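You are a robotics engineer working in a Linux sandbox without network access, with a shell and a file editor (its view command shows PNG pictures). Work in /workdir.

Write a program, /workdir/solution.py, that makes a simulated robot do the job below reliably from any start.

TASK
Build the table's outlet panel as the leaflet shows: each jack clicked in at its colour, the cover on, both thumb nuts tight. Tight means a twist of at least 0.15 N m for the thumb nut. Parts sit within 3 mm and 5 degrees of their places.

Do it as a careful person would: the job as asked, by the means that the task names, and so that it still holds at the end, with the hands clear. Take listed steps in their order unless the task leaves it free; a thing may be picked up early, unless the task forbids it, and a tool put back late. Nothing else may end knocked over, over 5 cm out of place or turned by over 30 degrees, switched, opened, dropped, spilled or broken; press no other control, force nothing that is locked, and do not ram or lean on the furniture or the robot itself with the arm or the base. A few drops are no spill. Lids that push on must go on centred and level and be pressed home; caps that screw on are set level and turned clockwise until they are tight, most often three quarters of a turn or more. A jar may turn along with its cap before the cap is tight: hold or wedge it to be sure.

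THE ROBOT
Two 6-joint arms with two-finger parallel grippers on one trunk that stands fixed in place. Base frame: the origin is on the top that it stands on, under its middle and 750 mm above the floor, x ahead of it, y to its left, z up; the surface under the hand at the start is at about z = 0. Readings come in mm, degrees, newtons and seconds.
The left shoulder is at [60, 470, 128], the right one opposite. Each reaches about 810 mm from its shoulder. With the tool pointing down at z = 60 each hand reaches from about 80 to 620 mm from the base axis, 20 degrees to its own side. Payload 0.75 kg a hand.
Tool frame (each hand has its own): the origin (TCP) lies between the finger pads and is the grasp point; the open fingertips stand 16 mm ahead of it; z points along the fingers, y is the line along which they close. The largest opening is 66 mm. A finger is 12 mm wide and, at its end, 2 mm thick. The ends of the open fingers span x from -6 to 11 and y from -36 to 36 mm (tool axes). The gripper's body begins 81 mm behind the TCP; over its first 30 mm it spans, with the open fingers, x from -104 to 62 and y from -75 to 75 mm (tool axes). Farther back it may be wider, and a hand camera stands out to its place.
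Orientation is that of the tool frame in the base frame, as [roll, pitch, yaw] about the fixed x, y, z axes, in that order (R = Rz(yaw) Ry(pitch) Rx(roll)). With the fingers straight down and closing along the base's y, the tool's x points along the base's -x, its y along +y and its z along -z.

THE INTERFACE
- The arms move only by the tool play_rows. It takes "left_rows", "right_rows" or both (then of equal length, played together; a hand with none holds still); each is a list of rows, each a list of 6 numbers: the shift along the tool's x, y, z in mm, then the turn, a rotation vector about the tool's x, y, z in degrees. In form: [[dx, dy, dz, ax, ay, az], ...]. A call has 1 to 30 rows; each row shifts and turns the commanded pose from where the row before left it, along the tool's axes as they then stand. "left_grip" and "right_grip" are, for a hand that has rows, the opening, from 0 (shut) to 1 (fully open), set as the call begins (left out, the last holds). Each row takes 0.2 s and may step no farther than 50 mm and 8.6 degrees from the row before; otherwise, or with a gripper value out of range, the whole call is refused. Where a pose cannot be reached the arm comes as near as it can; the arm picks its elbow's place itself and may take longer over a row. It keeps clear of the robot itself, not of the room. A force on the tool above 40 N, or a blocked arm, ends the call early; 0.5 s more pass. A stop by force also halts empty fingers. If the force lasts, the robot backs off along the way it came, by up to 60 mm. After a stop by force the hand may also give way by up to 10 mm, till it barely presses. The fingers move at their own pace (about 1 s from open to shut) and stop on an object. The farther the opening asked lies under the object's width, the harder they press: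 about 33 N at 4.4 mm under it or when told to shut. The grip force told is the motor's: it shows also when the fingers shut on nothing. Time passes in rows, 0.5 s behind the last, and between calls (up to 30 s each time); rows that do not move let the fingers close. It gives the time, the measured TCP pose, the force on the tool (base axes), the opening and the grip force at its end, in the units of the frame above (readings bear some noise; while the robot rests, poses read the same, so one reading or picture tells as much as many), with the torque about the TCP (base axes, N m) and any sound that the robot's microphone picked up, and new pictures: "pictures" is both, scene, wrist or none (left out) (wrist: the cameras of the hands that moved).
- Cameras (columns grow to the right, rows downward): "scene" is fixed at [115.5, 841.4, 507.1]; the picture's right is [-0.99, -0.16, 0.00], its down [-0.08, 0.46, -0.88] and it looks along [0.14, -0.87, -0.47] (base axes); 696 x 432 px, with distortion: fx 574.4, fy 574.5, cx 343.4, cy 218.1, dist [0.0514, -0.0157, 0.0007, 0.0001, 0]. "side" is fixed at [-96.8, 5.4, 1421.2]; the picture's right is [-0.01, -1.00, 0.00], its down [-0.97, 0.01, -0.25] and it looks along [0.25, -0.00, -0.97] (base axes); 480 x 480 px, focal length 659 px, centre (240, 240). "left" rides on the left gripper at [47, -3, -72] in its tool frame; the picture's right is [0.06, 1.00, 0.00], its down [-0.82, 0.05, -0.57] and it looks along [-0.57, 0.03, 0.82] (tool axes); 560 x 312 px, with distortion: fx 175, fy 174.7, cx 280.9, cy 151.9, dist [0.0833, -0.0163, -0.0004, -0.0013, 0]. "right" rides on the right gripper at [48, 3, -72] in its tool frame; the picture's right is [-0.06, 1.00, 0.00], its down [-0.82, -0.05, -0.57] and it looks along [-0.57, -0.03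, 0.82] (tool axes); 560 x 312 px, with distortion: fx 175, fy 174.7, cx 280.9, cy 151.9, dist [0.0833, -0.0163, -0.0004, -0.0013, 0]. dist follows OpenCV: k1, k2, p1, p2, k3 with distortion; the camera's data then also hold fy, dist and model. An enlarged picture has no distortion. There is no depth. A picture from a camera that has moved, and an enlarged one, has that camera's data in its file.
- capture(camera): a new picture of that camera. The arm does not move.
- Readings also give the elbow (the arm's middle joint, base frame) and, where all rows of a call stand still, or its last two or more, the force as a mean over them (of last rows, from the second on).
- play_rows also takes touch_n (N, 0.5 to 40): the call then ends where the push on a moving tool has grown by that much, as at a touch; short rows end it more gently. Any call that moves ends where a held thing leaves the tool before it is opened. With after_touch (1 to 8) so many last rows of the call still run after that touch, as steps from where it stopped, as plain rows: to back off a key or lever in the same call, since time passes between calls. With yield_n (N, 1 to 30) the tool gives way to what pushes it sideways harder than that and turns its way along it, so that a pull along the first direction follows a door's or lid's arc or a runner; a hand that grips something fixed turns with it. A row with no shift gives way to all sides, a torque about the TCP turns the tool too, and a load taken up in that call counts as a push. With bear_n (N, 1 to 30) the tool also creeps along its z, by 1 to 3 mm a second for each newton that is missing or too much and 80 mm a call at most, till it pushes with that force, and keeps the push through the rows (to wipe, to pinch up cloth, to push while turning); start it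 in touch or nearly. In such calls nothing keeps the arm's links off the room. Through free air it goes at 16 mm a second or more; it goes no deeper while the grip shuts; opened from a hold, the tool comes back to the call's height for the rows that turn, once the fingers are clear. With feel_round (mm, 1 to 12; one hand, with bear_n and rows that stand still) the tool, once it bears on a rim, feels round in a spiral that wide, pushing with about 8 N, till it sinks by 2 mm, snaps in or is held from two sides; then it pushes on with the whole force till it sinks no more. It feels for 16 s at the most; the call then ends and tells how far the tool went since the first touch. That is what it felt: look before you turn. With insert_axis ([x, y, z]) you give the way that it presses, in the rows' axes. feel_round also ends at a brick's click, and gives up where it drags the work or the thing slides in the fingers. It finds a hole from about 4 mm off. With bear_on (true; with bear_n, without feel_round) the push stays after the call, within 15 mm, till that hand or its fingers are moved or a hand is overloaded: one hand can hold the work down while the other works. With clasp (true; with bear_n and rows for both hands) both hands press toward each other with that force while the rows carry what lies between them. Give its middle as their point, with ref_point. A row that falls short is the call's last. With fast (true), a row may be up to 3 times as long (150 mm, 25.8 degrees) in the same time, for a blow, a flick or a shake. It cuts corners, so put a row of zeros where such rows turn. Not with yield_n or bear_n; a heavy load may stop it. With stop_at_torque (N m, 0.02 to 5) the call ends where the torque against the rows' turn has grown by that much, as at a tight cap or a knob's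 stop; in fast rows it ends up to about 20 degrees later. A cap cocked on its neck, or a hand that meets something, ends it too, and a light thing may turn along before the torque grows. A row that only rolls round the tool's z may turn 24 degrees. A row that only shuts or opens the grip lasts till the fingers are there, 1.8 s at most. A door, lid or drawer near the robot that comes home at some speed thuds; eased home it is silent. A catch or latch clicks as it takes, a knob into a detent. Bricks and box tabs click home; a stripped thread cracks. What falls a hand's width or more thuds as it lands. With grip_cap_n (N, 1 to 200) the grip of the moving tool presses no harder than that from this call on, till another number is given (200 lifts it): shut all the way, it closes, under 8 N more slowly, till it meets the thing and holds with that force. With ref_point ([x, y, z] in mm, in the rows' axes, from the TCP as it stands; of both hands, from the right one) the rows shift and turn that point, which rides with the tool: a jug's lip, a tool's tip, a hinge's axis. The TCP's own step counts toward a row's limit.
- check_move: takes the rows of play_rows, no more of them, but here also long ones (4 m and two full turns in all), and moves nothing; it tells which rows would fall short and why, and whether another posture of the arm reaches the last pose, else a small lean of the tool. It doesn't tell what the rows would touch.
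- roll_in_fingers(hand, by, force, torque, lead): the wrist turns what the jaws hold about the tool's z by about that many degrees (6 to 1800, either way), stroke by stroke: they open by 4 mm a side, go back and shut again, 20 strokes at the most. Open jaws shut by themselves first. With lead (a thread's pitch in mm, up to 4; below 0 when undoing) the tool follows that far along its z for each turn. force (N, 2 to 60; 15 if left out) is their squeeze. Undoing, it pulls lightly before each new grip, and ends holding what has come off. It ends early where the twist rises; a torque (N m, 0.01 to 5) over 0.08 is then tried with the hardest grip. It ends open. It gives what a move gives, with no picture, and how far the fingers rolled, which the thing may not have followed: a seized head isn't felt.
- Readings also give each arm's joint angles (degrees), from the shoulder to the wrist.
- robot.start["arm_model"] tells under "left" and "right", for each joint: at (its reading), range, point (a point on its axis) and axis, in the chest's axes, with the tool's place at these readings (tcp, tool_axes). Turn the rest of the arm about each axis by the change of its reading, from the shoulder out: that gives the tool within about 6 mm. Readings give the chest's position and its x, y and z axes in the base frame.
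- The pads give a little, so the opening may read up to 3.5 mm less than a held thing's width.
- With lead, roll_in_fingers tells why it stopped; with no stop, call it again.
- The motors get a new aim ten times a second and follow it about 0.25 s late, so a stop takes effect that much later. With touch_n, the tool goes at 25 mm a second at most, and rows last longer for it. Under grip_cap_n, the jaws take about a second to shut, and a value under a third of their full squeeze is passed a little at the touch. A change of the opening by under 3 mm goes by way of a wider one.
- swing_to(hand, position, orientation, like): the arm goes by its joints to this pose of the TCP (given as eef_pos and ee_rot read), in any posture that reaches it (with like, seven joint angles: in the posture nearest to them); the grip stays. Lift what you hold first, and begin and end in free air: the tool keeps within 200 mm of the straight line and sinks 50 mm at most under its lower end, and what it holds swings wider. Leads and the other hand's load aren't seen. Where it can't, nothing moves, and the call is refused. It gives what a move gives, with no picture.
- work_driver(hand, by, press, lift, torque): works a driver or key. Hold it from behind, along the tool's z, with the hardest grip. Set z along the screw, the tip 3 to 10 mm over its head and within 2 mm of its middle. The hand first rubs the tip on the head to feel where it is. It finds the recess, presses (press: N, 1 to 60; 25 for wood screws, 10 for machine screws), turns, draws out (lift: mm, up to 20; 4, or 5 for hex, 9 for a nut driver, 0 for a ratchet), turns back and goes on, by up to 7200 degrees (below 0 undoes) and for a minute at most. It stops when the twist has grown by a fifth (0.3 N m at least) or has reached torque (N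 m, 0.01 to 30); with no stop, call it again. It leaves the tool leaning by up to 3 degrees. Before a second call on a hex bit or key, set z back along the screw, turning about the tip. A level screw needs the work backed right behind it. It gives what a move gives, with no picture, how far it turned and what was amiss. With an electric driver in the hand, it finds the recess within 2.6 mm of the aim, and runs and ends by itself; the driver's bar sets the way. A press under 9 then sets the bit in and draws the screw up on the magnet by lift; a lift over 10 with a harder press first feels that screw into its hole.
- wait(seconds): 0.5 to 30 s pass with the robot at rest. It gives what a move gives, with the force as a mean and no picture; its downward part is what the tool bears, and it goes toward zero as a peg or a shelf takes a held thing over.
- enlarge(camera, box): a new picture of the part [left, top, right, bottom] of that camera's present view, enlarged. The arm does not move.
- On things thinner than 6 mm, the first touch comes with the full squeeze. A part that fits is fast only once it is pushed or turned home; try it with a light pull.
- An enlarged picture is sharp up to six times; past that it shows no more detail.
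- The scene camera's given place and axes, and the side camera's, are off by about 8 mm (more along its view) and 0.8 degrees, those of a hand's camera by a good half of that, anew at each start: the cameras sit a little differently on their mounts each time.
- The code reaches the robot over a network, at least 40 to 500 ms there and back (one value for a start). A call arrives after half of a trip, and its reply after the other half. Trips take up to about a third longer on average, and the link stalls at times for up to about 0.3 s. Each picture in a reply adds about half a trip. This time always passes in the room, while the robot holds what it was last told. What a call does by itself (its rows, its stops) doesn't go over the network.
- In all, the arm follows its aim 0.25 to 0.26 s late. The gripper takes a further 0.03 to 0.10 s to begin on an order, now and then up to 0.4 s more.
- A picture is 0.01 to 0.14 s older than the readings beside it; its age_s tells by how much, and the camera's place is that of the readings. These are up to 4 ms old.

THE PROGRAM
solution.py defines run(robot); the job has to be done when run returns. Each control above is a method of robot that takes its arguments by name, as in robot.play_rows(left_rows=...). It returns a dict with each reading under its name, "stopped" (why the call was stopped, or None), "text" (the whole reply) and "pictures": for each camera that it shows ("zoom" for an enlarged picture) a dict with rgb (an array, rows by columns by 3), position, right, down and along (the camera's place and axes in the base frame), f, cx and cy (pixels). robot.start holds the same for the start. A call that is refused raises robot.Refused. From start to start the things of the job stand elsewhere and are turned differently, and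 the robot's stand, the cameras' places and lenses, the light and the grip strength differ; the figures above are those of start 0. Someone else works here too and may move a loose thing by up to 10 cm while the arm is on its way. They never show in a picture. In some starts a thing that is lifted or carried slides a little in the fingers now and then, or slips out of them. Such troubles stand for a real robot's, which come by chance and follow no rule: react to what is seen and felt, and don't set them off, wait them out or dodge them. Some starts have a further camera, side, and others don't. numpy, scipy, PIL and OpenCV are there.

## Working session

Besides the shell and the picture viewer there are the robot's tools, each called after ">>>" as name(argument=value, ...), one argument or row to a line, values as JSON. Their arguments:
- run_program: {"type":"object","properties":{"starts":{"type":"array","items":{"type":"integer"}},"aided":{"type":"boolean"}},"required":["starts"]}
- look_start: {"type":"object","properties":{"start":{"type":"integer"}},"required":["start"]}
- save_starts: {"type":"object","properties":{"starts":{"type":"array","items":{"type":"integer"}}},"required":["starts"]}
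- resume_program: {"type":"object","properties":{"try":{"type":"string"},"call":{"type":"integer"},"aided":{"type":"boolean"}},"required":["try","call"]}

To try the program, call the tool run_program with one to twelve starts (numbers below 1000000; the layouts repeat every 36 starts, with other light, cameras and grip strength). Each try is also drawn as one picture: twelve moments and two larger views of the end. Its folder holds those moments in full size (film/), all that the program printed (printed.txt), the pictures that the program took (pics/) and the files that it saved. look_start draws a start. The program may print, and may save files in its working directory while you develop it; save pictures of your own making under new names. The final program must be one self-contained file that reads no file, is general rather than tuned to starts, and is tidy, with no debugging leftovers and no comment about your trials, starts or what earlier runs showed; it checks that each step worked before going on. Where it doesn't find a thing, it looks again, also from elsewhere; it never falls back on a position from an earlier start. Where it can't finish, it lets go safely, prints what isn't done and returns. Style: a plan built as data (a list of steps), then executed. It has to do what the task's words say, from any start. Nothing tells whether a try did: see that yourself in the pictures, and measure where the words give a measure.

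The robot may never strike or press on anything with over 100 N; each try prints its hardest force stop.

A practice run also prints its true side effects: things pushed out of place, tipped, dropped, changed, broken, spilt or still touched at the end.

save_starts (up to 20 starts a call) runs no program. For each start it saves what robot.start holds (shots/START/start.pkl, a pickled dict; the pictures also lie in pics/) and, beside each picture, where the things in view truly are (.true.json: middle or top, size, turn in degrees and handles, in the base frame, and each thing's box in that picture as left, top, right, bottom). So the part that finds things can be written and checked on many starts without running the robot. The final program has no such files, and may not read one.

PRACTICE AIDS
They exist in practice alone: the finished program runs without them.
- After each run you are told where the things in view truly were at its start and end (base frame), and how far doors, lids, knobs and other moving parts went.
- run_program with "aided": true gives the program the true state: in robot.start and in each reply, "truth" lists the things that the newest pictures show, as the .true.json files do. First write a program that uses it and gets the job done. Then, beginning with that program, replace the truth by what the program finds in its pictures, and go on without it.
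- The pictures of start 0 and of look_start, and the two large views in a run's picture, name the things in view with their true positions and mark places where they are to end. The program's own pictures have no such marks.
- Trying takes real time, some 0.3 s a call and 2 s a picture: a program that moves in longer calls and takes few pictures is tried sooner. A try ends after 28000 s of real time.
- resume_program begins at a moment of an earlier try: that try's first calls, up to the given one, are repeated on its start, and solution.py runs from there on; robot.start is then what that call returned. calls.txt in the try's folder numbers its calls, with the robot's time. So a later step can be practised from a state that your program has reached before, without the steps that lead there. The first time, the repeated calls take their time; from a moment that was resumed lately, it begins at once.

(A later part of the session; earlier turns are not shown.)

```bash
cd /workdir && cat src/j_work.py src/e_arm.py
```

```text
# ---------------------------------------------------------------- handling the parts

FIRM_HOLD = (0.5, 0.25, 0.6, 0.4, 0.4, 0.3)
TRAY_FLOOR = 5.0


def in_part(spread, hold):
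    """A spread given in the tool's axes, about the fingertips, as one in the held part's axes."""
    return spread_of(spread[:3], spread[3:], apply(hold, (FINGER_X, 0, FINGER_TIP - 4)), hold[:3, :3])


class Handler(Bench):
    """Takes parts up and moves them. hold is the tool's pose in the held part's frame."""

    def __init__(self, robot):
        super().__init__(robot)
        self.held = self.grasp = self.gripped = self.hold = self.taken_from = None
        self.dice, self.asked = np.random.default_rng(0), {}

    def come_over(self, thing, grasp, height, spread, level=None):
        """Centres the open fingers above the thing; level is the height of what it stands on, where that is known."""
        arm = grasp.arm
        if arm.cramped(thing.T):
            arm.hold_still(3, opening=grasp.opening)
        for _ in range(4):
            arm.settle_on(raised(thing.T @ grasp.hold, height), 20, opening=grasp.opening)
            view = arm.picture()
            self.expect(view, thing, *spread)
            if level is not None:
                top = thing.shape.size[2]
                thing.T[:3, 3] = view.on_plane(view.pixels(apply(thing.T, (0, 0, top))), level + top) - top * thing.T[:3, 2]
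            miss = inv(raised(thing.T @ grasp.hold, height)) @ arm.tool
            note("over", step_of(miss))
            if norm(miss[:2, 3]) < (1.5 if level is None else 0.7) and norm(turn_of(miss[:3, :3])) < 2:
                break

    def touch_down(self, thing, grasp):
        """The height of what the thing stands on, felt with the open fingers."""
        arm = grasp.arm
        for depth in (1, 4, 7):
            T = raised(thing.T @ grasp.hold, -depth)
            arm.must(arm.move(T, 4))
            if arm.tool[2, 3] > T[2, 3] + 3:
                break
        level = apply(arm.tool, (FINGER_X, 0, FINGER_TIP))[2]
        note("level", level, thing.T[2, 3], arm.reply[arm.hand + "_force"])
        if level > TRAY_FLOOR + 3.5:
            raise Trouble(f"the fingers met something beside the {thing.name}")
        return level

    def pick(self, thing, grasp):
        arm, top = grasp.arm, corners_of(thing.shape, thing.T)[:, 2].max()
        rough, fine = (4, 3), (1.5, 1)
        if thing.name == "cover":
            end = min((apply(thing.T, (x, 0, top)) for x in (-150, 150)), key=lambda p: arm.bearing(p)[1])
            self.expect(self.look_at(end, 190, arm), thing, 4, 1)
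            rough, fine = (1, 0.5), (0.5, 0.3)
        self.use(arm)
        over = top + 8 - apply(thing.T @ grasp.hold, (FINGER_X, 0, FINGER_TIP))[2]
        arm.travel(arm.joints_for(raised(thing.T @ grasp.hold, over + 43)), opening=grasp.opening + 20, may_fall_short=True)
        self.expect(arm.picture(WIDE_BOX), thing, *rough)
        self.come_over(thing, grasp, over, fine)
        if thing.name == "nut" and thing.upright and grasp.square and not thing.askew and thing.T[2, 3] < 12:
            self.come_over(thing, grasp, over, fine, self.touch_down(thing, grasp))
        arm.must(arm.move(thing.T @ grasp.hold, 5))
        arm.hold_still(1, opening=0)
        arm.hold_still(2)
        off = step_of(inv(thing.T @ grasp.hold) @ arm.tool)
        note("shut", arm.opening, grasp.width, off)
        if thing.askew or not grasp.square:
            grasp = grasp._replace(width=max(arm.opening + 1, thing.shape.size.min()))
        if abs(arm.opening + 1 - grasp.width) > 3.5:
            raise Trouble(f"the fingers did not close on the {thing.name}")
        self.held, self.grasp, self.taken_from, thing.askew = thing, grasp, thing.T, False
        self.gripped = self.hold = grasp.hold @ step(off * (1, 0, 1, 0, 1, 0))

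    def hover(self, T, height):
        """Carries the held thing over T, and finds from two pictures how it sits in the fingers."""
        arm, thing = self.grasp.arm, self.held
        depth = self.hold[2, 3] if thing.upright else 30
        arm.travel(arm.joints_for(raised(T @ self.hold, height + 32)), TRAVEL_HEIGHT + depth + 5)
        far = arm.picture()
        arm.settle_on(raised(T @ self.hold, height), 20)
        near = arm.picture()
        found = self.feel_hold(near.together_with(far), may_have_slid=True)
        return far, near, found

    def feel_hold(self, view, may_have_slid=False):
        """Updates the hold from a view; returns how well that shows the thing."""
        arm, thing = self.grasp.arm, self.held
        prior, slide = arm.tool @ inv(self.gripped), KINDS[thing.name].slide
        T, found, _ = fit(view, thing.shape, prior, in_part(np.minimum(FIRM_HOLD, slide), self.gripped), searches=0)
        if may_have_slid:
            slid, better, _ = fit(view, thing.shape, prior, in_part(slide, self.gripped), searches=3)
            note("  wide", "%.2f %.2f" % (found, better), step_of(inv(prior) @ slid))
            if better > found + 0.02:
                T, found, self.gripped = slid, better, inv(slid) @ arm.tool
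        if found > 0.5:
            self.hold, thing.T = inv(T) @ arm.tool, T
        note("  hold", "%.2f" % found, step_of(inv(self.gripped) @ self.hold))
        return found

    def let_go(self, play=7):
        arm, thing = self.grasp.arm, self.held
        thing.T, self.held = thing.T if thing.fitted else arm.tool @ inv(self.hold), None
        arm.ease()
        arm.hold_still(3, opening=self.grasp.width + play)
        arm.must(arm.lift())

    def set_down(self, T):
        arm, thing = self.grasp.arm, self.held
        self.hover(T, 14)
        arm.must(arm.move(raised(T @ self.hold, -4), 3))
        note("set", step_of(inv(T) @ arm.tool @ inv(self.hold)))
        self.let_go(14)
        thing.T = pose((*thing.T[:2, 3], T[2, 3]), T[:3, :3])

    def spots(self, thing):
        """Clear places on the table, those first that both arms reach well."""
        room = self.room(thing)
        ring = np.array([(r * np.cos(a), r * np.sin(a), 4) for r in (0, 15) for a in np.arange(0, 6, 1.0)])
        disc = np.array([(x, y, 2) for x in range(-32, 33, 3) for y in range(-32, 33, 3) if np.hypot(x, y) < 33])
        spots = []
        for x in range(110, 500, 20):
            for y in range(-200, 201, 20):
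                gap = min(room.gap(ring + (x, y, 0) + (0, 0, 12)), self.leaflet.foot - x - 30)
                if gap > 25 and room.gap(ring + (x, y, 0)) > 9:
                    spots.append((max(arm.bearing((x, y))[1] for arm in self.arms) - 2 * min(gap, 34) + max(0, 170 - np.hypot(x, y)), x, y))
        for _, x, y in sorted(spots):
            if self.clutter(disc + (x, y, 0)) < 0.02:
                yield x, y

    def permits(self, grasp, place):
        """Whether the robot would let the hand come down on a thing at this place."""
        T = place @ grasp.hold
        question = (grasp.arm, T.round(1).tobytes(), round(grasp.opening))
        if grasp.arm.cramped(T) and question not in self.asked:
            self.use(grasp.arm)
            self.asked[question] = grasp.arm.keeps_clear(T, (80, 55, 30, -2), grasp.opening)
        return self.asked.get(question, True)

    def best_from(self, T, choices, goals, room):
        return best_route(choices, goals, room, lambda grasp: self.permits(grasp, T))

    def choices(self, thing, room, fitting):
        """The grasps of a resting thing: low ones avoid rims, and after a failure their order is shuffled."""
        found = []
        for grasp in grasps(self.arms, thing, thing.T, room, fitting):
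            tips = [(FINGER_X + x, side * (grasp.opening / 2 + y), FINGER_TIP) for x in (-4, 0, 4) for y in (0, 2, 4) for side in (-1, 1)]
            tips = apply(thing.T @ grasp.hold, tips)
            rims = 150 * self.clutter(tips) if tips[:, 2].mean() < TRAY_FLOOR + 6 else 0
            found.append(grasp._replace(cost=grasp.cost + rims + self.dice.uniform(0, 8) * self.tries))
        return [grasp._replace(cost=grasp.cost - 4 * self.tries) for grasp in sorted(found, key=lambda grasp: grasp.cost)]

    def stops(self, thing, T, x, y):
        """The poses at this spot that are a quarter turn nearer to upright than T, or upright as well."""
        ways = [rest for rest, _ in rests(thing.name, True)][1:3] if lean_of(T) > 135 else [np.eye(4)]
        return [flat(x, y, 0, yaw) @ way for yaw, way in product(range(0, 360, 30), ways)]

    def onward(self, thing, stop, goals, room):
        """The cost of going on from a stop: to a goal if the thing stands upright there, else by tipping it."""
        if lean_of(stop) < 30:
            return best_route(grasps(self.arms, thing, stop, room, True), goals, room)[0]
        tipped = self.stops(thing, stop, *Thing(thing.name, stop).middle[:2])
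        return lean_of(stop) / 2 + best_route(grasps(self.arms, thing, stop, room, False), tipped, room)[0]

    def way_out(self, thing, room):
        """The (cost, grasp, place) by which a thing at an arm's foot is dragged out from there."""
        bearing = min((arm.bearing(thing.middle) for arm in self.arms), key=lambda polar: polar[1])[0]
        places = [pose(45 * about_z(bearing + aside)[:, 0]) @ thing.T for aside in (0, 25, -25, 50, -50)]
        places = [T for T in places if room.gap(corners_of(thing.shape, raised(T, 3))) > 3]
        places.sort(key=lambda T: self.clutter(apply(T, thing.shape.points) * (1, 1, 0)) > 0.03)
        return self.best_from(thing.T, skew_grasps(self.arms, thing, room), places[:1], room)

    def route(self, thing, goals):
        """The next (grasp, place, whether that is one of the goals) on the thing's way."""
        room, best = self.room(thing), (np.inf, None, None, False)
        if thing.upright and (thing.name == "cover" or not thing.askew):
            best = self.best_from(thing.T, self.choices(thing, room, True), goals, room) + (True,)
        if best[0] < {"barrier": 130, "cover": 1e6}.get(thing.name, 45):
            return best[1:]
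        choices = (thing.name == "nut" and thing.upright and self.choices(thing, room, True)) or self.choices(thing, room, False)
        as_it_rests = inv(underside(thing.shape, thing.T))
        for count, (x, y) in zip(range(24), self.spots(thing)):
            unturned = [flat(x, y, 0, yaw) @ as_it_rests for yaw in range(0, 360, 30) if not thing.upright]
            for stop in self.stops(thing, thing.T, x, y) + unturned:
                if best_route(choices, [stop], room)[0] + 15 + lean_of(stop) / 2 < best[0]:
                    cost, grasp, _ = self.best_from(thing.T, choices, [stop], room)
                    cost += 15 + self.onward(thing, stop, goals, room) if grasp else 0
                    best = (cost, grasp, stop, False) if cost < best[0] else best
            if (best[0] < 70 and not best[3]) or (count >= 5 and best[1]):
                break
        if best[1] is None:
            best = self.way_out(thing, room) + (False,)
        if best[1] is None:
            raise Trouble(f"there is no way to take the {thing.name}")
        return best[1:]

    def fetch(self, thing, base, seat):
        """Takes the thing up in the way that suits its seat; returns the seat as turned."""
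        for _ in range(8):
            self.shift_panel(levelled(self.chassis.T))
            if not thing.ends_known:
                self.tell_ends(thing)
            lay, was_askew = not thing.upright, thing.askew
            grasp, goal, last = self.route(thing, [base.T @ seat @ flat(0, 0, 0, a) for a in KINDS[thing.name].turns])
            note("ROUTE", thing.name, grasp.arm.hand, round(lean_of(thing.T @ grasp.hold) - 180), grasp.width, round(grasp.cost), last, goal[:2, 3], "lean", round(lean_of(thing.T)), round(lean_of(goal)), "" if grasp.square else "SKEW")
            self.pick(thing, grasp)
            if grasp.square:
                grasp.arm.must(grasp.arm.lift())
                if last:
                    return inv(base.T) @ goal
                self.set_down(goal)
            else:
                grasp.arm.must(grasp.arm.move(pose(goal[:3, 3] - self.taken_from[:3, 3]) @ grasp.arm.tool_at(grasp.arm.wish), 4))
                self.let_go(14)
            if not grasp.square or was_askew or (lay and thing.upright):
                self.find_again(thing)
        raise Trouble(f"the {thing.name} could not be brought within reach")

    def free_hand(self):
        """Puts down what the working hand still holds, and lifts the hand clear."""
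        arm, thing = self.busy, self.held
        arm.hold_still(2)
        arm.lose_aim()
        loose = thing and not thing.fitted
        if loose:
            thing.T = arm.tool @ inv(self.hold)
        if loose and arm.opening > self.grasp.width / 2:
            arm.must(arm.lift())
            room, grasp = self.room(thing), self.grasp._replace(hold=self.hold, cost=0)
            ways = (np.eye(4), inv(underside(thing.shape, self.taken_from)))
            stops = [flat(x, y, 0, yaw) @ way for _, (x, y) in zip(range(4), self.spots(thing)) for yaw in range(0, 360, 45) for way in ways]
            stop = None if thing.name == "cover" else best_route([grasp], stops, room)[2]
            self.set_down(self.taken_from if stop is None else stop)
        else:
            self.held = None
            arm.hold_still(3, opening=arm.opening + 7)
            arm.must(arm.lift())
# ---------------------------------------------------------------- moving an arm

FULL_OPENING = 66.0
NEAR_BOX = (130, 25, 430, 192)
WIDE_BOX = (130, 0, 430, 167)
FAR_BOX = (80, 0, 480, 223)
SIGHT_LINE = 12.0
STRAIGHTEST = 34.0
TRAVEL_HEIGHT = 75.0
OUT_OF_REACH = "out of reach"
RUN_UP = np.array([0.5, 0, 0, 0.9, 0, 0.9])


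class Trouble(Exception):
    """A step did not work out."""


def hand_points(opening):
    """Points on the fingers, open this far, on the gripper's body, its camera and the wrist."""
    points = [(FINGER_X + x * (5.5 + 0.235 * back), side * (opening / 2 + out * (1.5 + 0.36 * back)), FINGER_TIP - back)
              for back in (0, 5, 10, 16, 22, 30, 40, 55, 70) for x in (-1, -0.3, 0.3, 1) for side in (-1, 1) for out in (0, 1)]
    points += product(np.linspace(-104, 62, 9), np.linspace(-75, 75, 7), (-81, -111))
    points += product((35, 50, 66), (-22, 0, 22), (-68,))
    points += product((-40, 0, 40), (-40, 0, 40), (-150, -200))
    return np.array(points)


class Leaflet:
    """The space that the leaflet's stand may take up: it leans back from a foot beyond the panel and the parts."""

    def __init__(self):
        self.foot, self.middle, self.half_width = 485.0, -60.0, 340.0

    def narrow_down(self, chassis, things):
        self.middle, self.half_width = chassis[1, 3], 290.0
        before_it = [thing.T[0, 3] + 40 for thing in things if abs(thing.T[1, 3] - self.middle) < 150]
        self.foot = max(self.foot, chassis[0, 3] + 88, *before_it)

    def clear_of(self, point):
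        return point[0] < self.foot + 20 or abs(point[1] - self.middle) > self.half_width - 80

    def depth(self, tool):
        """How far the hand at this pose reaches into that space."""
        x, y, z = apply(tool, OPEN_HAND).T
        return np.minimum.reduce([x - self.foot - 0.58 * z, self.half_width - abs(y - self.middle), 275 - z]).max()


OPEN_HAND = hand_points(FULL_OPENING)


class Arm:
    """One arm with its camera. Poses are those of the real fingers; q holds the angles that are read."""

    def __init__(self, robot, hand, leaflet):
        self.robot, self.hand, self.leaflet, self.kin = robot, hand, leaflet, Kinematics(robot.start, hand)
        self.heard, self.balances = "", []
        self.read(robot.start)
        picture = robot.start["pictures"][hand]
        axes = Rotation.from_matrix(np.c_[picture["right"], picture["down"], picture["along"]])
        self.mount = inv(self.kin.tool(self.q)) @ pose(picture["position"], axes.as_matrix())
        self.errors = np.zeros(17)
        self.aim, self.wish, self.way, self.trim = self.q.copy(), self.q.copy(), np.ones(6), np.zeros(6)
        self.synced, self.fresh, self.rows_played = False, True, 0

    def read(self, reply):
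        self.reply = reply
        R = Rotation.from_euler("xyz", reply[self.hand + "_ee_rot"], degrees=True).as_matrix()
        self.q = self.kin.joints(pose(reply[self.hand + "_eef_pos"], R))
        self.opening = reply[self.hand + "_opening"]
        self.heard += str(reply.get("heard") or "")
        return reply

    def footing(self, errors):
        return pose(self.kin.shoulder) @ step(np.r_[errors[12:], 0]) @ pose(-self.kin.shoulder)

    def tool_at(self, q, errors=None):
        """The errors are six joint offsets, a small move of the tool, and one of the arm's foot."""
        errors = self.errors if errors is None else errors
        return self.footing(errors) @ self.kin.tool(q + errors[:6]) @ step(errors[6:12])

    @property
    def tool(self):
        return self.tool_at(self.q)

    def joints_for(self, T, roll=0.0):
        links = inv(self.footing(self.errors)) @ T @ inv(step(self.errors[6:12]))
        return self.kin.joints(links, roll + self.errors[5]) - self.errors[:6]

    def reaches(self, q):
        return bool(q[2] > STRAIGHTEST and np.all(q > self.kin.low + 5) and np.all(q < self.kin.high - 5))

    def cramped(self, T):
        return norm(self.kin.shoulder[:2] - T[:2, 3]) < 280 or norm(T[:2, 3]) < 145

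    def keeps_clear(self, T, heights=(0,), opening=None):
        """Asks the robot whether it would let the hand come down through these heights over T without meeting itself."""
        if not self.cramped(T):
            return True
        if opening is not None and abs(self.opening - opening) > 2:
            self.hold_still(1, opening=opening)
        nearer = min(self.kin.shoulder[:2] - T[:2, 3], -T[:2, 3], key=norm)
        goals = [self.joints_for(pose((*(5 * nearer / norm(nearer)), height)) @ T) for height in heights]
        if np.isnan(goals).any():
            return False
        stops = [self.kin.tool(q) for q in [self.aim] + self.between(self.aim, self.above(goals[0], 150), 250) + goals]
        rows = [step_of(inv(A) @ B).tolist() for A, B in zip(stops, stops[1:])]
        return "fall short" not in self.robot.check_move(**{self.hand + "_rows": rows})["text"]

    def may_go(self, T):
        return self.reaches(self.joints_for(T)) and self.leaflet.depth(T) < 5 and self.keeps_clear(T)

    def bearing(self, point):
        x, y = np.asarray(point[:2]) - self.kin.shoulder[:2]
        return np.degrees(np.arctan2(y, x)), np.hypot(x, y)

    def facing(self, point, distance, heading=None, slant=0):
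        """Joint angles from which the camera sees the point above the fingers, as steeply as it can."""
        sight, outward = about_y(-SIGHT_LINE)[:, 2], self.bearing(point)[0]
        for lean in range(slant, 60, 5):
            R = turn(-lean * about_z(outward)[:, 1]) @ down(outward if heading is None else heading, SIGHT_LINE)
            T = pose(point - R @ (self.mount[:3, 3] + distance * sight), R)
            if self.may_go(T):
                return self.joints_for(T)
        return None

    def lag(self, q, way):
        """How far the aim must lead each joint, against friction and weight, when it goes this way."""
        out = norm((self.kin.tool(q) @ [0, 0, -self.kin.hand, 1])[:2] - self.kin.shoulder[:2])
        weight = np.array([0, 0.15 - 0.0025 * out, -0.46, 0, -0.035, 0])
        friction = np.array([0.12, 0.0015 * out - 0.05, 0.34, 0.18, 0.185, 0.15])
        return self.trim + weight + way * friction

    def between(self, a, b, pace):
        """Joint angles on the way from a to b, round the shoulder, pace millimetres apart."""
        A, B = self.kin.tool(a), self.kin.tool(b)
        rounds = [(T[0, 3] - self.kin.shoulder[0]) + 1j * (T[1, 3] - self.kin.shoulder[1]) for T in (A, B)]
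        swing = np.angle(rounds[1] / rounds[0])
        length = max(norm(B[:3, 3] - A[:3, 3]), abs(swing) * np.abs(rounds).max(),
                     5.5 * abs(b[5] - a[5] - (b[0] - a[0])), 5.5 * norm(turn_of(A[:3, :3].T @ B[:3, :3])))
        path = []
        for s in np.linspace(0, 1, int(length / pace) + 2)[1:-1]:
            at = (abs(rounds[0]) + s * (abs(rounds[1]) - abs(rounds[0]))) * np.exp(1j * (np.angle(rounds[0]) + s * swing))
            z = (1 - s) * about_z(np.degrees(s * swing)) @ A[:3, 2] + s * about_z(np.degrees((s - 1) * swing)) @ B[:3, 2]
            x = np.cross([0, 1, 0], z)
            R = np.c_[x / norm(x), np.cross(z, x) / norm(x) / norm(z), z / norm(z)]
            q = self.kin.joints(pose((*(self.kin.shoulder[:2] + (at.real, at.imag)), A[2, 3] + s * (B[2, 3] - A[2, 3])), R))
            plain = a + s * (b - a)
            path.append(plain if np.isnan(q).any() else np.r_[q[:5], plain[5]])
        return path + [b]

    def follow(self, *legs, opening=None, **options):
        """Plays legs of (joint angles, pace), with the aim led ahead of the joints' friction."""
        rows = []
        for goal, pace in legs:
            if np.isnan(goal).any():
                raise Trouble("a pose is out of reach")
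        for goal, pace in legs:
            for q in self.between(self.wish, goal, pace):
                self.way = np.where(abs(q - self.wish) > 1e-3, np.sign(q - self.wish), self.way)
                aim = np.clip(q + self.lag(q, self.way), self.kin.low + 0.3, self.kin.high - 0.3)
                whole = step_of(inv(self.kin.tool(self.aim)) @ self.kin.tool(aim))
                parts = int(max(norm(whole[:3]) / 48, norm(whole[3:]) / 8.3)) + 1
                stops = [self.kin.tool(s) for s in np.linspace(self.aim, aim, parts + 1)]
                rows += [step_of(inv(A) @ B).tolist() for A, B in zip(stops, stops[1:])]
                self.aim, self.wish = aim, q
        if opening is not None:
            options[self.hand + "_grip"] = float(np.clip(opening / FULL_OPENING, 0, 1))
        self.rows_played += len(rows)
        for first in range(0, len(rows), 30):
            reply = self.read(self.robot.play_rows(**{self.hand + "_rows": rows[first:first + 30]}, **options))
            if reply["stopped"] or OUT_OF_REACH in reply["text"]:
                self.lose_aim()
                return reply["stopped"] or OUT_OF_REACH
        return None

    def hold_still(self, rows=1, opening=None, **options):
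        if opening is not None:
            options[self.hand + "_grip"] = float(np.clip(opening / FULL_OPENING, 0, 1))
        return self.read(self.robot.play_rows(**{self.hand + "_rows": [[0.0] * 6] * rows}, **options))

    def drawn_in(self, T, pull):
        return pose(-pull * about_z(self.bearing(T[:3, 3])[0])[:, 0]) @ T

    def above(self, q, level):
        """Joint angles with the tool at least this high, drawn in toward the shoulder where it must be."""
        T = self.tool_at(q)
        if T[2, 3] >= level:
            return q
        for pull in range(0, 100, 10):
            high = self.joints_for(self.drawn_in(raised(T, level - T[2, 3]), pull), q[5])
            if high[2] > STRAIGHTEST - 6:
                break
        return high

    def detour(self, a, b):
        """The stops, nearer to the shoulder, that keep the way from a to b off the leaflet."""
        def depth(path):
            return max(self.leaflet.depth(self.tool_at(q)) for q in path)

        stops, ends = [], [(self.tool_at(q), q[5]) for q in (a, b)]
        for radius in range(500, 250, -40) if np.isfinite([a, b]).all() else ():
            if depth(self.between(*(stops or (a, b)), 40)) < max(depth((a, b)) + 3, -20):
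                break
            stops = [self.joints_for(self.drawn_in(T, max(self.bearing(T[:3, 3])[1] - radius, 0)), roll) for T, roll in ends]
        return stops

    def travel(self, q, level=TRAVEL_HEIGHT + FINGER_TIP + 10, opening=None, may_fall_short=False):
        """Up, across and down."""
        up, over = self.above(self.wish, level), self.above(q, level)
        legs = [(up, 30)] + [(stop, 45) for stop in self.detour(up, over)] + [(over, 45), (q, 30)]
        if not self.synced or self.rows_played > 60:
            stopped = self.follow(legs.pop(0))
            self.must(stopped != OUT_OF_REACH and stopped)
            self.sync()
        stopped = self.follow(*legs, opening=opening)
        self.must(not (may_fall_short and stopped == OUT_OF_REACH) and stopped)

    def settle_on(self, T, run=28, opening=None, run_up=RUN_UP):
        """Comes straight down on T with every joint arriving as it did the time before, and learns from the miss."""
        goal, top, start = (self.joints_for(raised(T, rise), self.wish[5]) for rise in (0, run, run + 12))
        now = self.tool_at(self.wish)
        rise = self.joints_for(raised(now, max(0, T[2, 3] + run - now[2, 3])), self.wish[5])
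        self.must(self.follow((rise, 15), (start - run_up, 20), (top, 5), (goal, 8), opening=opening))
        if self.tool[2, 3] - T[2, 3] < 7:
            self.trim += (1.0 if self.fresh else 0.6) * np.clip(goal - self.q, -1.5, 1.5)
            self.fresh = False

    def move(self, T, pace=8, **options):
        return self.follow((self.joints_for(T, self.wish[5]), pace), **options)

    def ease(self):
        """Aims at where the tool is, so that it neither pushes nor pulls."""
        self.wish, self.way = self.q.copy(), np.zeros(6)
        self.follow((self.q, 5))

    def lift(self):
        """Straight up from where the tool is, slowly at first."""
        slow = self.above(self.q, self.tool[2, 3] + 20)
        return self.follow((slow, 5), (self.above(self.q, self.tool[2, 3] + 50), 15))

    def must(self, stopped):
        if stopped:
            raise Trouble(f"the {self.hand} arm was stopped: {stopped}")

    def park(self):
        self.travel(self.joints_for(pose(self.kin.shoulder + (280, 0, 60), down(0))), opening=FULL_OPENING, may_fall_short=True)

    def lose_aim(self):
        self.aim, self.wish, self.synced = self.q.copy(), self.q.copy(), False

    def sync(self):
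        """Tells the robot the aim outright, after calls that moved it by themselves."""
        T = self.kin.tool(self.aim)
        self.read(self.robot.swing_to(hand=self.hand, position=T[:3, 3].tolist(), like=self.reply[self.hand + "_joint angles"],
                                      orientation=Rotation.from_matrix(T[:3, :3]).as_euler("xyz", degrees=True).tolist()))
        self.synced, self.fresh, self.rows_played, self.trim = True, True, 0, np.zeros(6)

    def picture(self, box=NEAR_BOX):
        reply = self.robot.enlarge(camera=self.hand, box=[float(b) for b in box])
        self.heard += str(reply.get("heard") or "")
        self.balances.append(white_balance(reply["pictures"]["zoom"]["rgb"]))
        picture = dict(reply["pictures"]["zoom"], balance=np.median(self.balances[:40], 0))
        return View(picture, self.tool @ self.mount, [(fingers(self.opening), self.tool)])
```

```bash
cd /workdir && cat src/gg_fall.py src/g_find.py
```

```text
# ---------------------------------------------------------------- finding a part that has fallen

SQUARE_TURNS = Rotation.create_group("O").as_matrix()
AXIS_TURNS = [Rotation.align_vectors([axis], [(0, 0, 1)])[0].as_matrix() for axis in product((-1, 0, 1), repeat=3) if any(axis)]
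FALL_LEVELS = (0, 18, 40)
BLURS = (3.0, 2.0, 1.2)


class Prism:
    """A part's rough body about its middle: its corners, its sides, and the planes that meet at each side."""

    def __init__(self, name):
        count, self.size = 10 if name == "nut" else 4, SHAPES[name].size - (0, 0, 2 * (name == "nut"))
        angles = (np.arange(count) + 0.5) * 2 * np.pi / count
        ring = np.c_[np.cos(angles), np.sin(angles)] / np.cos(np.pi / count) ** (count == 4)
        self.corners = np.array([(x, y, z) for z in (-1, 1) for x, y in ring]) * self.size / 2
        walls = [(*(ring[k] + ring[k - 1]) / norm(ring[k] + ring[k - 1]) ** 2 * 2, 0) for k in range(count)]
        self.planes = np.array(walls + [(0, 0, -1), (0, 0, 1)]) / (self.size / 2)
        pairs = [((k - 1) % count, k) for k in range(count)]
        self.sides = np.array([(j + end * count, k + end * count) for end in (0, 1) for j, k in pairs] + [(j, j + count) for j, _ in pairs])
        self.faces = np.array([(k, count + end) for end in (0, 1) for _, k in pairs] + pairs)


def known_edges(view, known):
    """Where the view should show edges of the known things, as complex numbers at twice their normals' angles."""
    image = np.zeros(view.clear.shape + (2,), np.float32)
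    for k, (shape, T) in enumerate(known):
        edges = Edges(view, shape, T, known[:k] + known[k + 1:], 1)
        for uv, (x, y) in zip(edges.uv, edges.normal) if edges.count else ():
            cv2.line(image, *(np.int32(np.round(uv + (s * y, -s * x))).tolist() for s in (-5, 5)), (x * x - y * y, 2 * x * y), 4)
    return image[..., 0] + 1j * image[..., 1]


class Evidence(Pinhole):
    """The edges in a view, and the lost part's colour there, as far as the known things do not account for them."""

    def __init__(self, view, shape, known):
        super().__init__(view.camera, view.f, view.centre)
        self.view, (height, width) = view, view.clear.shape
        grid = np.stack(np.meshgrid(np.arange(1, width, 3.0), np.arange(1, height, 3.0)), -1)
        depth, expected = (cv2.resize(np.float32(a).reshape(*grid.shape[:2], -1), (width, height), interpolation=cv2.INTER_NEAREST)
                           for a in view.cast(known, grid.reshape(-1, 2)))
        seen, expected = tones(view.smooth * view.gain), np.array(tones(expected))
        own = np.maximum(*(likeness(seen, tones(shade(shape.main_colour, light)), slack=0.35) for light in (1, 0.6)))
        explained = np.max([likeness(seen, np.roll(expected, shift, (1, 2)), -0.1, 0.45) for shift in product((-2, 2), repeat=2)], 0)
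        self.new = np.float32(own * (1.15 - explained)) * view.clear
        self.depth = np.minimum(maximum_filter(depth, 5), 1e4) * view.clear
        by_row, by_column = np.gradient(cv2.GaussianBlur(log_colour(view.smooth), (0, 0), 0.6), axis=(0, 1))
        edge = ((by_column + 1j * by_row) ** 2).sum(2)
        familiar = np.clip((edge * known_edges(view, known).conj()).real / (abs(edge) + 1e-9), 0, 1)
        edge = np.dstack([edge.real, edge.imag]) * (view.clear * (1 - 0.6 * familiar) / (abs(edge) + 0.003))[..., None]
        self.maps = {blur: np.float32(np.dstack([cv2.GaussianBlur(edge, (0, 0), blur) * (0.6 + 0.4 * blur),
                                                 cv2.GaussianBlur(self.new, (0, 0), blur), self.depth])) for blur in BLURS}

    def patch_at(self, points, radius):
        """How well the colour marks a round patch at each point; NaN where the view does not show the point."""
        radius *= self.f / norm(self.on_plane(self.centre, LEVEL) - self.camera[:3, 3])
        inner, outer = (cv2.GaussianBlur(self.new, (0, 0), k * radius) / (cv2.GaussianBlur(np.float32(self.view.clear), (0, 0), k * radius) + 0.05)
                        for k in (0.5, 1.5))
        uv, depth = self.pixels(points), apply(inv(self.camera), points)[..., 2]
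        shown = sample(self.depth, uv, cv2.INTER_NEAREST, cv2.BORDER_CONSTANT) > np.maximum(depth - 5, 0)
        return np.where(shown, sample(inner - 0.7 * outer, uv), np.nan)

    def score(self, prism, middles, turns, blur):
        """For the prism at many poses: how well its edges and colour agree with the view, and how much of it that shows."""
        corners = np.float32(apply(inv(self.camera), middles[:, None] + prism.corners @ turns.transpose(0, 2, 1)))
        corners[..., :2] = self.centre + self.f * corners[..., :2] / np.maximum(corners[..., 2:], 1)
        facing = (np.einsum("nji,nj->ni", turns, self.camera[:3, 3] - middles) @ prism.planes.T > 1)[:, prism.faces].sum(2)
        a, b, middle = corners[:, prism.sides[:, 0]], corners[:, prism.sides[:, 1]], corners.mean(1)[:, None, None, :2]
        points = a[:, :, None] + (b - a)[:, :, None] * np.float32([[0.15], [0.38], [0.62], [0.85]])
        on, inside, outside = (sample(self.maps[blur], middle + k * (points[:, :, ::every, :2] - middle), border=cv2.BORDER_CONSTANT)
                               for k, every in ((1, 1), (0.7, 3), (1.3, 3)))
        way, shown = (b - a)[..., 0] + 1j * (b - a)[..., 1], on[..., 3] > points[..., 2] - 4
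        doubled = (way ** 2 / (abs(way) ** 2 + 1e-6))[..., None]
        edges = -((on[..., 0] * doubled.real + on[..., 1] * doubled.imag) * shown).mean(2)
        colour = (inside[..., 2] - 0.7 * outside[..., 2]).mean(2) * shown.mean(2)
        outline, inner = abs(way) * (facing == 1) + 1e-6, 0.6 * abs(way) * (facing == 2)
        return (((edges + colour) * outline + edges * inner).sum(1) / (outline + inner).sum(1),
                (outline * (on[..., 3] > 0).mean(2)).sum(1) / outline.sum(1))


def likely_places(evidence, name, allowed):
    """Where the views agree on a patch of the lost part's colour, or show a rectangle like one of its faces."""
    size, centres = SHAPES[name].size, np.array([e.on_plane(e.centre, LEVEL)[:2] for e in evidence])
    grid = np.stack(np.meshgrid(*(np.arange(lo - 200, hi + 200, 5) for lo, hi in zip(centres.min(0), centres.max(0))),
                                np.arange(size.min() / 2 + 2, 66, 8), indexing="ij"), -1)
    seen = np.array([e.patch_at(grid, size.mean() / 2) for e in evidence])
    score = np.nansum(seen, 0) / (np.isfinite(seen).sum(0) + 0.5) - 0.0003 * grid[..., 2]
    peaks = (score == maximum_filter(score, (7, 7, 99))) & (score > 0.02)
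    rectangles = sorted((guess for e in evidence for guess in guesses(e.view, {name: True}, FALL_LEVELS)), key=lambda guess: -guess[0])
    places = []
    for points, count in ((grid[peaks][np.argsort(-score[peaks])], 4), ((Thing(name, g[3] @ g[2]).middle for g in rectangles), 9)):
        for point in points:
            if len(places) < count and allowed(point) and all(norm(point - p) > 0.4 * size.mean() for p in places):
                places.append(point)
    return places


def tumble(evidence, prism, near):
    """The (score, pose) near this point, turned any way, in which the prism agrees best with the views."""
    rng, evidence = np.random.default_rng(0), [e for e in evidence if e.view.shows(e.pixels(near[None]))[0]][:4] or evidence
    middles, turns = near + rng.normal(0, prism.size.mean() / 9, (4000, 3)) * (1, 1, 2), Rotation.random(4000, rng).as_matrix()
    for blur, keep, angle in zip(np.repeat(BLURS, 3), (200, 100, 60, 40, 25, 15, 10, 5, 1), (10, 9, 8, 6, 5, 4, 3, 2, 0)):
        scores, shown = np.sum([e.score(prism, middles, turns, blur) for e in evidence], 0)
        scores = scores / (shown + 0.3) - np.maximum(-(turns[:, 2] @ prism.corners.T).min(1) - middles[:, 2] - 2, 0) / 20
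        parents = np.resize(np.argsort(-scores)[:keep], 1000)
        noise = angle * rng.standard_normal((2, 1000, 3)) * (np.arange(1000) >= keep)[:, None] * rng.uniform(0.2, 1.2, (2, 1000, 1))
        middles = middles[parents] + noise[0] * (1, 1, 2) / 3
        turns = turns[parents] @ Rotation.from_rotvec(noise[1], degrees=True).as_matrix()
    return scores.max(), pose(middles[0], turns[0])


def as_it_lies(views, name, body, around):
    """The part that fills the prism at this pose, turned the way that shows its edges best."""
    shape = SHAPES[name]
    turns = AXIS_TURNS if name == "nut" else [R for R in SQUARE_TURNS if abs(abs(R @ shape.size) - shape.size).max() < 6]
    starts = [body @ pose(rotation=R) @ pose((0, 0, Prism(name).size[2] / 2 - shape.size[2])) for R in turns]
    thing = max((confirm(views, views[0], name, T, around, 10 if name == "nut" else 4) for T in starts), key=lambda t: t.score)
    if name == "nut":
        thing.T = thing.T @ flat(0, 0, 0, np.degrees(np.arctan2(-thing.T[2, 0], thing.T[2, 1])))
    return thing


def fallen_covers(views, near, around):
    """The cover fitted to the views from many poses about this one, on the table or on the panel."""
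    starts = [near @ step((0, aside, level, roll, 0, 0)) for aside in range(-60, 61, 15) for level in (12, 36) for roll in (-28, 0, 28)]
    rough = [examine(views[0], "cover", T, 5, 3, around(views[0]), 3, lean=10) for T in starts]
    return [confirm(views, view, "cover", thing.T, around, 3) for thing in sorted(rough, key=lambda t: -t.score)[:5]
            for view in best_views(views, thing)[:1]]
# ---------------------------------------------------------------- finding the parts

LEVEL, SPAN = 25.0, 175


class Thing:
    def __init__(self, name, T, score=0.0):
        self.name, self.shape, self.T, self.score = name, SHAPES[name], T, score
        self.fitted = self.askew = self.ends_known = False

    @property
    def middle(self):
        return apply(self.T, (0, 0, self.shape.size[2] / 2))

    @property
    def upright(self):
        return lean_of(self.T) < 30

    @property
    def overturned(self):
        return lean_of(self.T) > 135

    def near(self, other):
        return norm(self.middle - other.middle) < (norm(self.shape.size) + norm(other.shape.size)) / 2

    def rests_on(self, others):
        """Tells whether it neither floats above the table or the others, nor reaches far into them."""
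        far, side = 5000.0, np.arange(-0.5, 0.5, 3 / norm(self.shape.size)) * norm(self.shape.size)
        grid, x, y = np.stack(np.meshgrid(side, side), -1).reshape(-1, 2), *self.middle[:2]
        under = Pinhole(pose((x, y, -far)), far, 0).cast([(self.shape, self.T)], grid)[0] - far
        ground = far - Pinhole(pose((x, y, far), turn((180, 0, 0))), far, 0).cast([(t.shape, t.T) for t in others], grid * (1, -1))[0]
        under, ground = under.reshape(len(side), -1), np.maximum(ground, 2.5).reshape(len(side), -1)
        return (minimum_filter(under, 3) - ground).min() < 10 and (maximum_filter(under, 3) - ground).min() > -8

    def overlaps(self, other):
        if not self.near(other):
            return False
        for a, b in ((self, other), (other, self)):
            inside = abs(apply(inv(a.T), b.middle) - (0, 0, a.shape.size[2] / 2)) - a.shape.size / 2
            if inside.max() < b.shape.size.min() / 2 - 3:
                return True
        return False


def rests(name, lying):
    """The ways a part can rest: its pose under the middle of its upper face, and that face's size and height."""
    size = SHAPES[name].size
    if name == "cover":
        return [(pose((-167.85, 0, 0)), (38.8, 51, 23.3))]
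    found = []
    for R in map(turn, [(0, 0, 0)] + lying * [(90, 0, 0), (0, 90, 0), (180, 0, 0)]):
        upper = abs(R @ size).round(1) - (0, 2.4 * (size[2] > 36 and R[2, 2] > 0.5), 0)
        found.append((pose((0, 0, upper[2] / 2) - R[:, 2] * size[2] / 2, R), tuple(upper)))
    return found


def tones(colours):
    """Brightness, and tint in two components."""
    r, g, b = np.moveaxis(log_colour(colours), -1, 0)
    return (r + g + b) / 3, (r - g) / 2 ** 0.5, (r + g - 2 * b) / 6 ** 0.5


def likeness(seen, expected, brighter=0.0, slack=0.4, tinted=True):
    """From 0 to 1: how well two tones agree, given that light and sheen change brightness and pale the tint."""
    (light, a, b), (light0, a0, b0) = seen, expected
    scale = np.clip((a * a0 + b * b0) / (a0 ** 2 + b0 ** 2 + 1e-6), 0.5, 1.55)
    off = ((a - scale * a0) ** 2 + (b - scale * b0) ** 2) / (0.15 + 0.12 * scale * np.hypot(a0, b0)) ** 2
    return 1 / (1 + off * tinted + ((light - light0 - brighter) / slack) ** 2)


def colour_match(view, shape, T):
    """How well the part's upper side has the colours that it should."""
    box_ = view.pixels(apply(T, shape.corners.reshape(-1, 3)))
    lo, hi = np.maximum(box_.min(0), 0), np.minimum(box_.max(0), view.rgb.shape[1::-1])
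    uv = np.stack(np.meshgrid(*np.linspace(lo, hi, 24).T), -1).reshape(-1, 2)
    depth, expected = view.cast([(shape, T)], uv)
    lit = (abs(expected[:, None] - shape.colour).max(2) < 0.1).any(1)
    keep = view.shows(uv) & np.isfinite(depth) & lit
    if keep.sum() < 8:
        return 0.0
    seen, expected = tones(view.colours(uv[keep])), tones(expected[keep])
    brighter = np.median(seen[0] - expected[0])
    hollow = expected[0] < tones(shape.main_colour)[0] - 0.45
    match = likeness(seen, expected, brighter, tinted=~hollow | (shape.size[0] > 40)).mean() / (1 + (brighter / 0.7) ** 2)
    plain = keep.copy()
    plain[keep] = expected[0] == np.sort(expected[0])[keep.sum() // 2]
    light = seen[0][minimum_filter(plain.reshape(24, 24), 3).ravel()[keep]]
    blemish = np.percentile(abs(light - np.median(light)), 98) if T[2, 2] < 0.87 and len(light) > 30 else 0
    return match / (1 + (blemish / 0.6) ** 4)


def end_for_end(shape, T):
    """The pose with the part's top where its foot was."""
    return T @ pose((0, 0, shape.size[2]), turn((180, 0, 0)))


def bears_marks(shape):
    return bool(np.any(shape.lo[:, 2] > shape.size[2] - 0.1))


def unevenness(view, shape, T):
    """How much the colour varies where the part's top is taken to be."""
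    grid = np.stack(np.meshgrid(*[np.linspace(-side, side, 25) for side in (0.33, 0.3) * shape.size[:2]], 1), -1).reshape(-1, 3)
    seen = log_colour(view.colours(view.pixels(apply(T, grid * (1, 1, shape.size[2])))))
    return (seen - grid @ np.linalg.lstsq(grid, seen, rcond=None)[0]).std()


def outlines(view, sizes):
    """For each size of upper face: how well a rectangle's edges show at each place, and at which turn."""
    eye, centre = view.camera[:3, 3], view.on_plane(view.centre, LEVEL)
    pixel = norm(centre - eye) / 200
    grid = (np.arange(2 * SPAN + 1) - SPAN) * pixel
    plan = centre + np.stack(np.broadcast_arrays(grid[None], grid[:, None], 0), -1)
    uv = view.pixels(plan)
    colours, shown = view.colours(uv), cv2.erode(np.float32(view.shows(uv)), np.ones((3, 3)))
    image = cv2.GaussianBlur(log_colour(colours), (0, 0), 0.5)
    best = {size: np.zeros((2,) + shown.shape, np.float32) for size in sizes}
    for yaw in range(0, 180, 10):
        M = cv2.getRotationMatrix2D((SPAN, SPAN), yaw, 1)
        turned, seen, edges = cv2.warpAffine(image, M, shown.shape), cv2.warpAffine(shown, M, shown.shape), []
        for across in (np.outer(np.ones(5), (-0.1, 0, 0.1)), np.outer((-0.1, 0, 0.1), np.ones(5))):
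            edge = cv2.sqrt(cv2.transform(cv2.filter2D(turned, -1, across) ** 2, np.ones((1, 3)))) * seen
            edges.append(edge / (edge + 0.06))
        edges = [np.maximum(edges[axis] - 0.3 * edges[1 - axis], 0) for axis in (0, 1)]
        for size in sizes:
            half = np.array(size[:2]) / 2 / pixel * (eye[2] - LEVEL) / (eye[2] - size[2] - 2.5)
            sides = []
            for axis in (0, 1):
                along = cv2.blur(edges[axis], (1, max(int(2 * half[1 - axis]) - 4, 1) | 1)[::1 - 2 * axis])
                sides += [np.roll(along, sign * round(half[axis]), 1 - axis) for sign in (-1, 1)]
            score = sum(sides) / 6 + np.minimum(np.minimum(*sides[:2]), np.minimum(*sides[2:])) / 3
            score = cv2.warpAffine(score, M, shown.shape, flags=cv2.WARP_INVERSE_MAP | cv2.INTER_LINEAR)
            np.copyto(best[size][1], yaw, where=score > best[size][0])
            np.maximum(score, best[size][0], out=best[size][0])
    return plan, pixel, tones(colours), best


def guesses(view, lying, levels=(0,)):
    """(score, name, rest, place, view) where the view may show a part; lying tells for each name if it may lie."""
    ways = [(name, raised(rest, level), (*size[:2], size[2] + level))
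            for name in lying for rest, size in rests(name, lying[name]) for level in levels]
    plan, pixel, colours, best = outlines(view, {size for _, _, size in ways})
    eye, found = view.camera[:3, 3], []
    alike = {name: np.float32(likeness(colours, tones(SHAPES[name].main_colour), slack=0.6)) for name in lying}
    for name, rest, size in ways:
        score, yaws = best[size]
        score = score * cv2.blur(alike[name], (int(min(size[:2]) / pixel) | 1,) * 2) ** 0.7
        peaks = np.argwhere((score == cv2.dilate(score, np.ones((7, 7)))) & (score > 0.1))
        for row, column in peaks[np.argsort(-score[tuple(peaks.T)])][:8]:
            x, y, _ = eye + (plan[row, column] - eye) * (eye[2] - size[2] - 2.5) / (eye[2] - LEVEL)
            found.append((score[row, column], name, rest, flat(x, y, 2.5, yaws[row, column]), view))
    return found


def examine(view, name, T, shift, angle, others=(), searches=2, colour_weight=0.5, lean=0.5):
    """A resting part fitted to the view, with a score for its edges and colours."""
    shape = SHAPES[name]
    pivot, rise = np.array([0, 0, shape.size[2] / 2]), min(shift, 2.5) + 0.4 * (lean - 0.5)
    leans = [lean, lean]
    if name == "cover":
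        pivot[0] = np.clip(apply(inv(T), view.on_plane(view.centre, 24))[0], -STUD_X, STUD_X)
        leans[1] = max(0.5, lean / 3)
    if (name == "barrier" or "jack" in name) and T[2, 2] > 0.9 and lean < 1:
        others, leans = list(others) + [(HOLDER, T)], [1.5, 1.5]
    spread = spread_of((shift, shift, rise), (*leans, angle), pivot, (inv(T) @ levelled(T))[:3, :3])
    T, found, _ = fit(view, shape, T, spread, others, searches)
    if lean > 1:
        colour_weight *= 0 if name in ("nut", "cover") else 0.5
    thing = Thing(name, T, found * colour_match(view, shape, T) ** colour_weight)
    thing.askew = lean > 1
    return thing


def best_views(views, thing):
    """The views that show the whole thing, the sharpest first."""
    corners = apply(thing.T, thing.shape.corners.reshape(-1, 3))
    shown = [(view.shows(view.pixels(corners)).mean(), view) for view in views]
    shown.sort(key=lambda pair: norm(pair[1].camera[:3, 3] - thing.middle) / (pair[0] + 0.01))
    return [view for share, view in shown if share > (0.3 if thing.name == "cover" else 0.7)]


def confirm(views, view, name, T, around=lambda view: (), lean=0.5):
    """The part fitted to a view, scored by that view and by the best of the others; around gives what may hide it."""
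    thing = examine(view, name, T, 3, 5, around(view), 2 + (lean > 1), lean=lean)
    for other in [v for v in best_views(views, thing) if v is not view][:1 if thing.score > 0.4 else 0]:
        again = examine(other, name, thing.T, 2, 2, around(other), lean=min(lean, 3))
        worse, thing = sorted((thing, again), key=lambda t: t.score)
        thing.score += 0.3 * (worse.score - thing.score)
    return thing


def find_parts(views, wanted, allowed):
    """The likely parts on the table in the views, best first; wanted is {name: (how many, may be lying)}."""
    lying = {name: may_lie for name, (_, may_lie) in wanted.items()}
    pool = sorted((guess for view in views for guess in guesses(view, lying)), key=lambda guess: -guess[0])
    found = []
    for name, (count, may_lie) in wanted.items():
        shape, options = SHAPES[name], []
        sure = [t for t in found if t.score > 0.7]
        for score, _, rest, place, view in (guess for guess in pool if guess[1] == name):
            rough = Thing(name, place @ rest)
            if len(options) < (200 if may_lie else 100) and allowed(rough) and not any(t.overlaps(rough) for t in sure):
                for T in (place @ flat(0, 0, 0, a) @ rest for a in (0, 90, 180, 270)):
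                    options.append((Thing(name, T, score * colour_match(view, shape, T) ** 2), view))
        tried, good = [], 0
        for rough, view in sorted(options, key=lambda option: -option[0].score):
            there = [t for t in tried if t.overlaps(rough) and (t.upright, t.overturned) == (rough.upright, rough.overturned)]
            if len(there) >= (1 if any(t.score > 0.78 for t in there) else 3):
                continue
            if len(tried) >= 4 * count + 6 + 6 * may_lie or (good >= count and not any(t.overlaps(rough) for t in tried)):
                continue
            tried.append(confirm(views, view, name, rough.T))
            good += tried[-1].score > 0.78 and not there
        found += [thing for thing in tried if allowed(thing)]
    chosen = []
    for thing in sorted(found, key=lambda t: -t.score - 0.05 * t.upright):
        if thing.score > 0.35 and not any(thing.overlaps(t) for t in chosen):
            chosen.append(thing)
    return chosen
```

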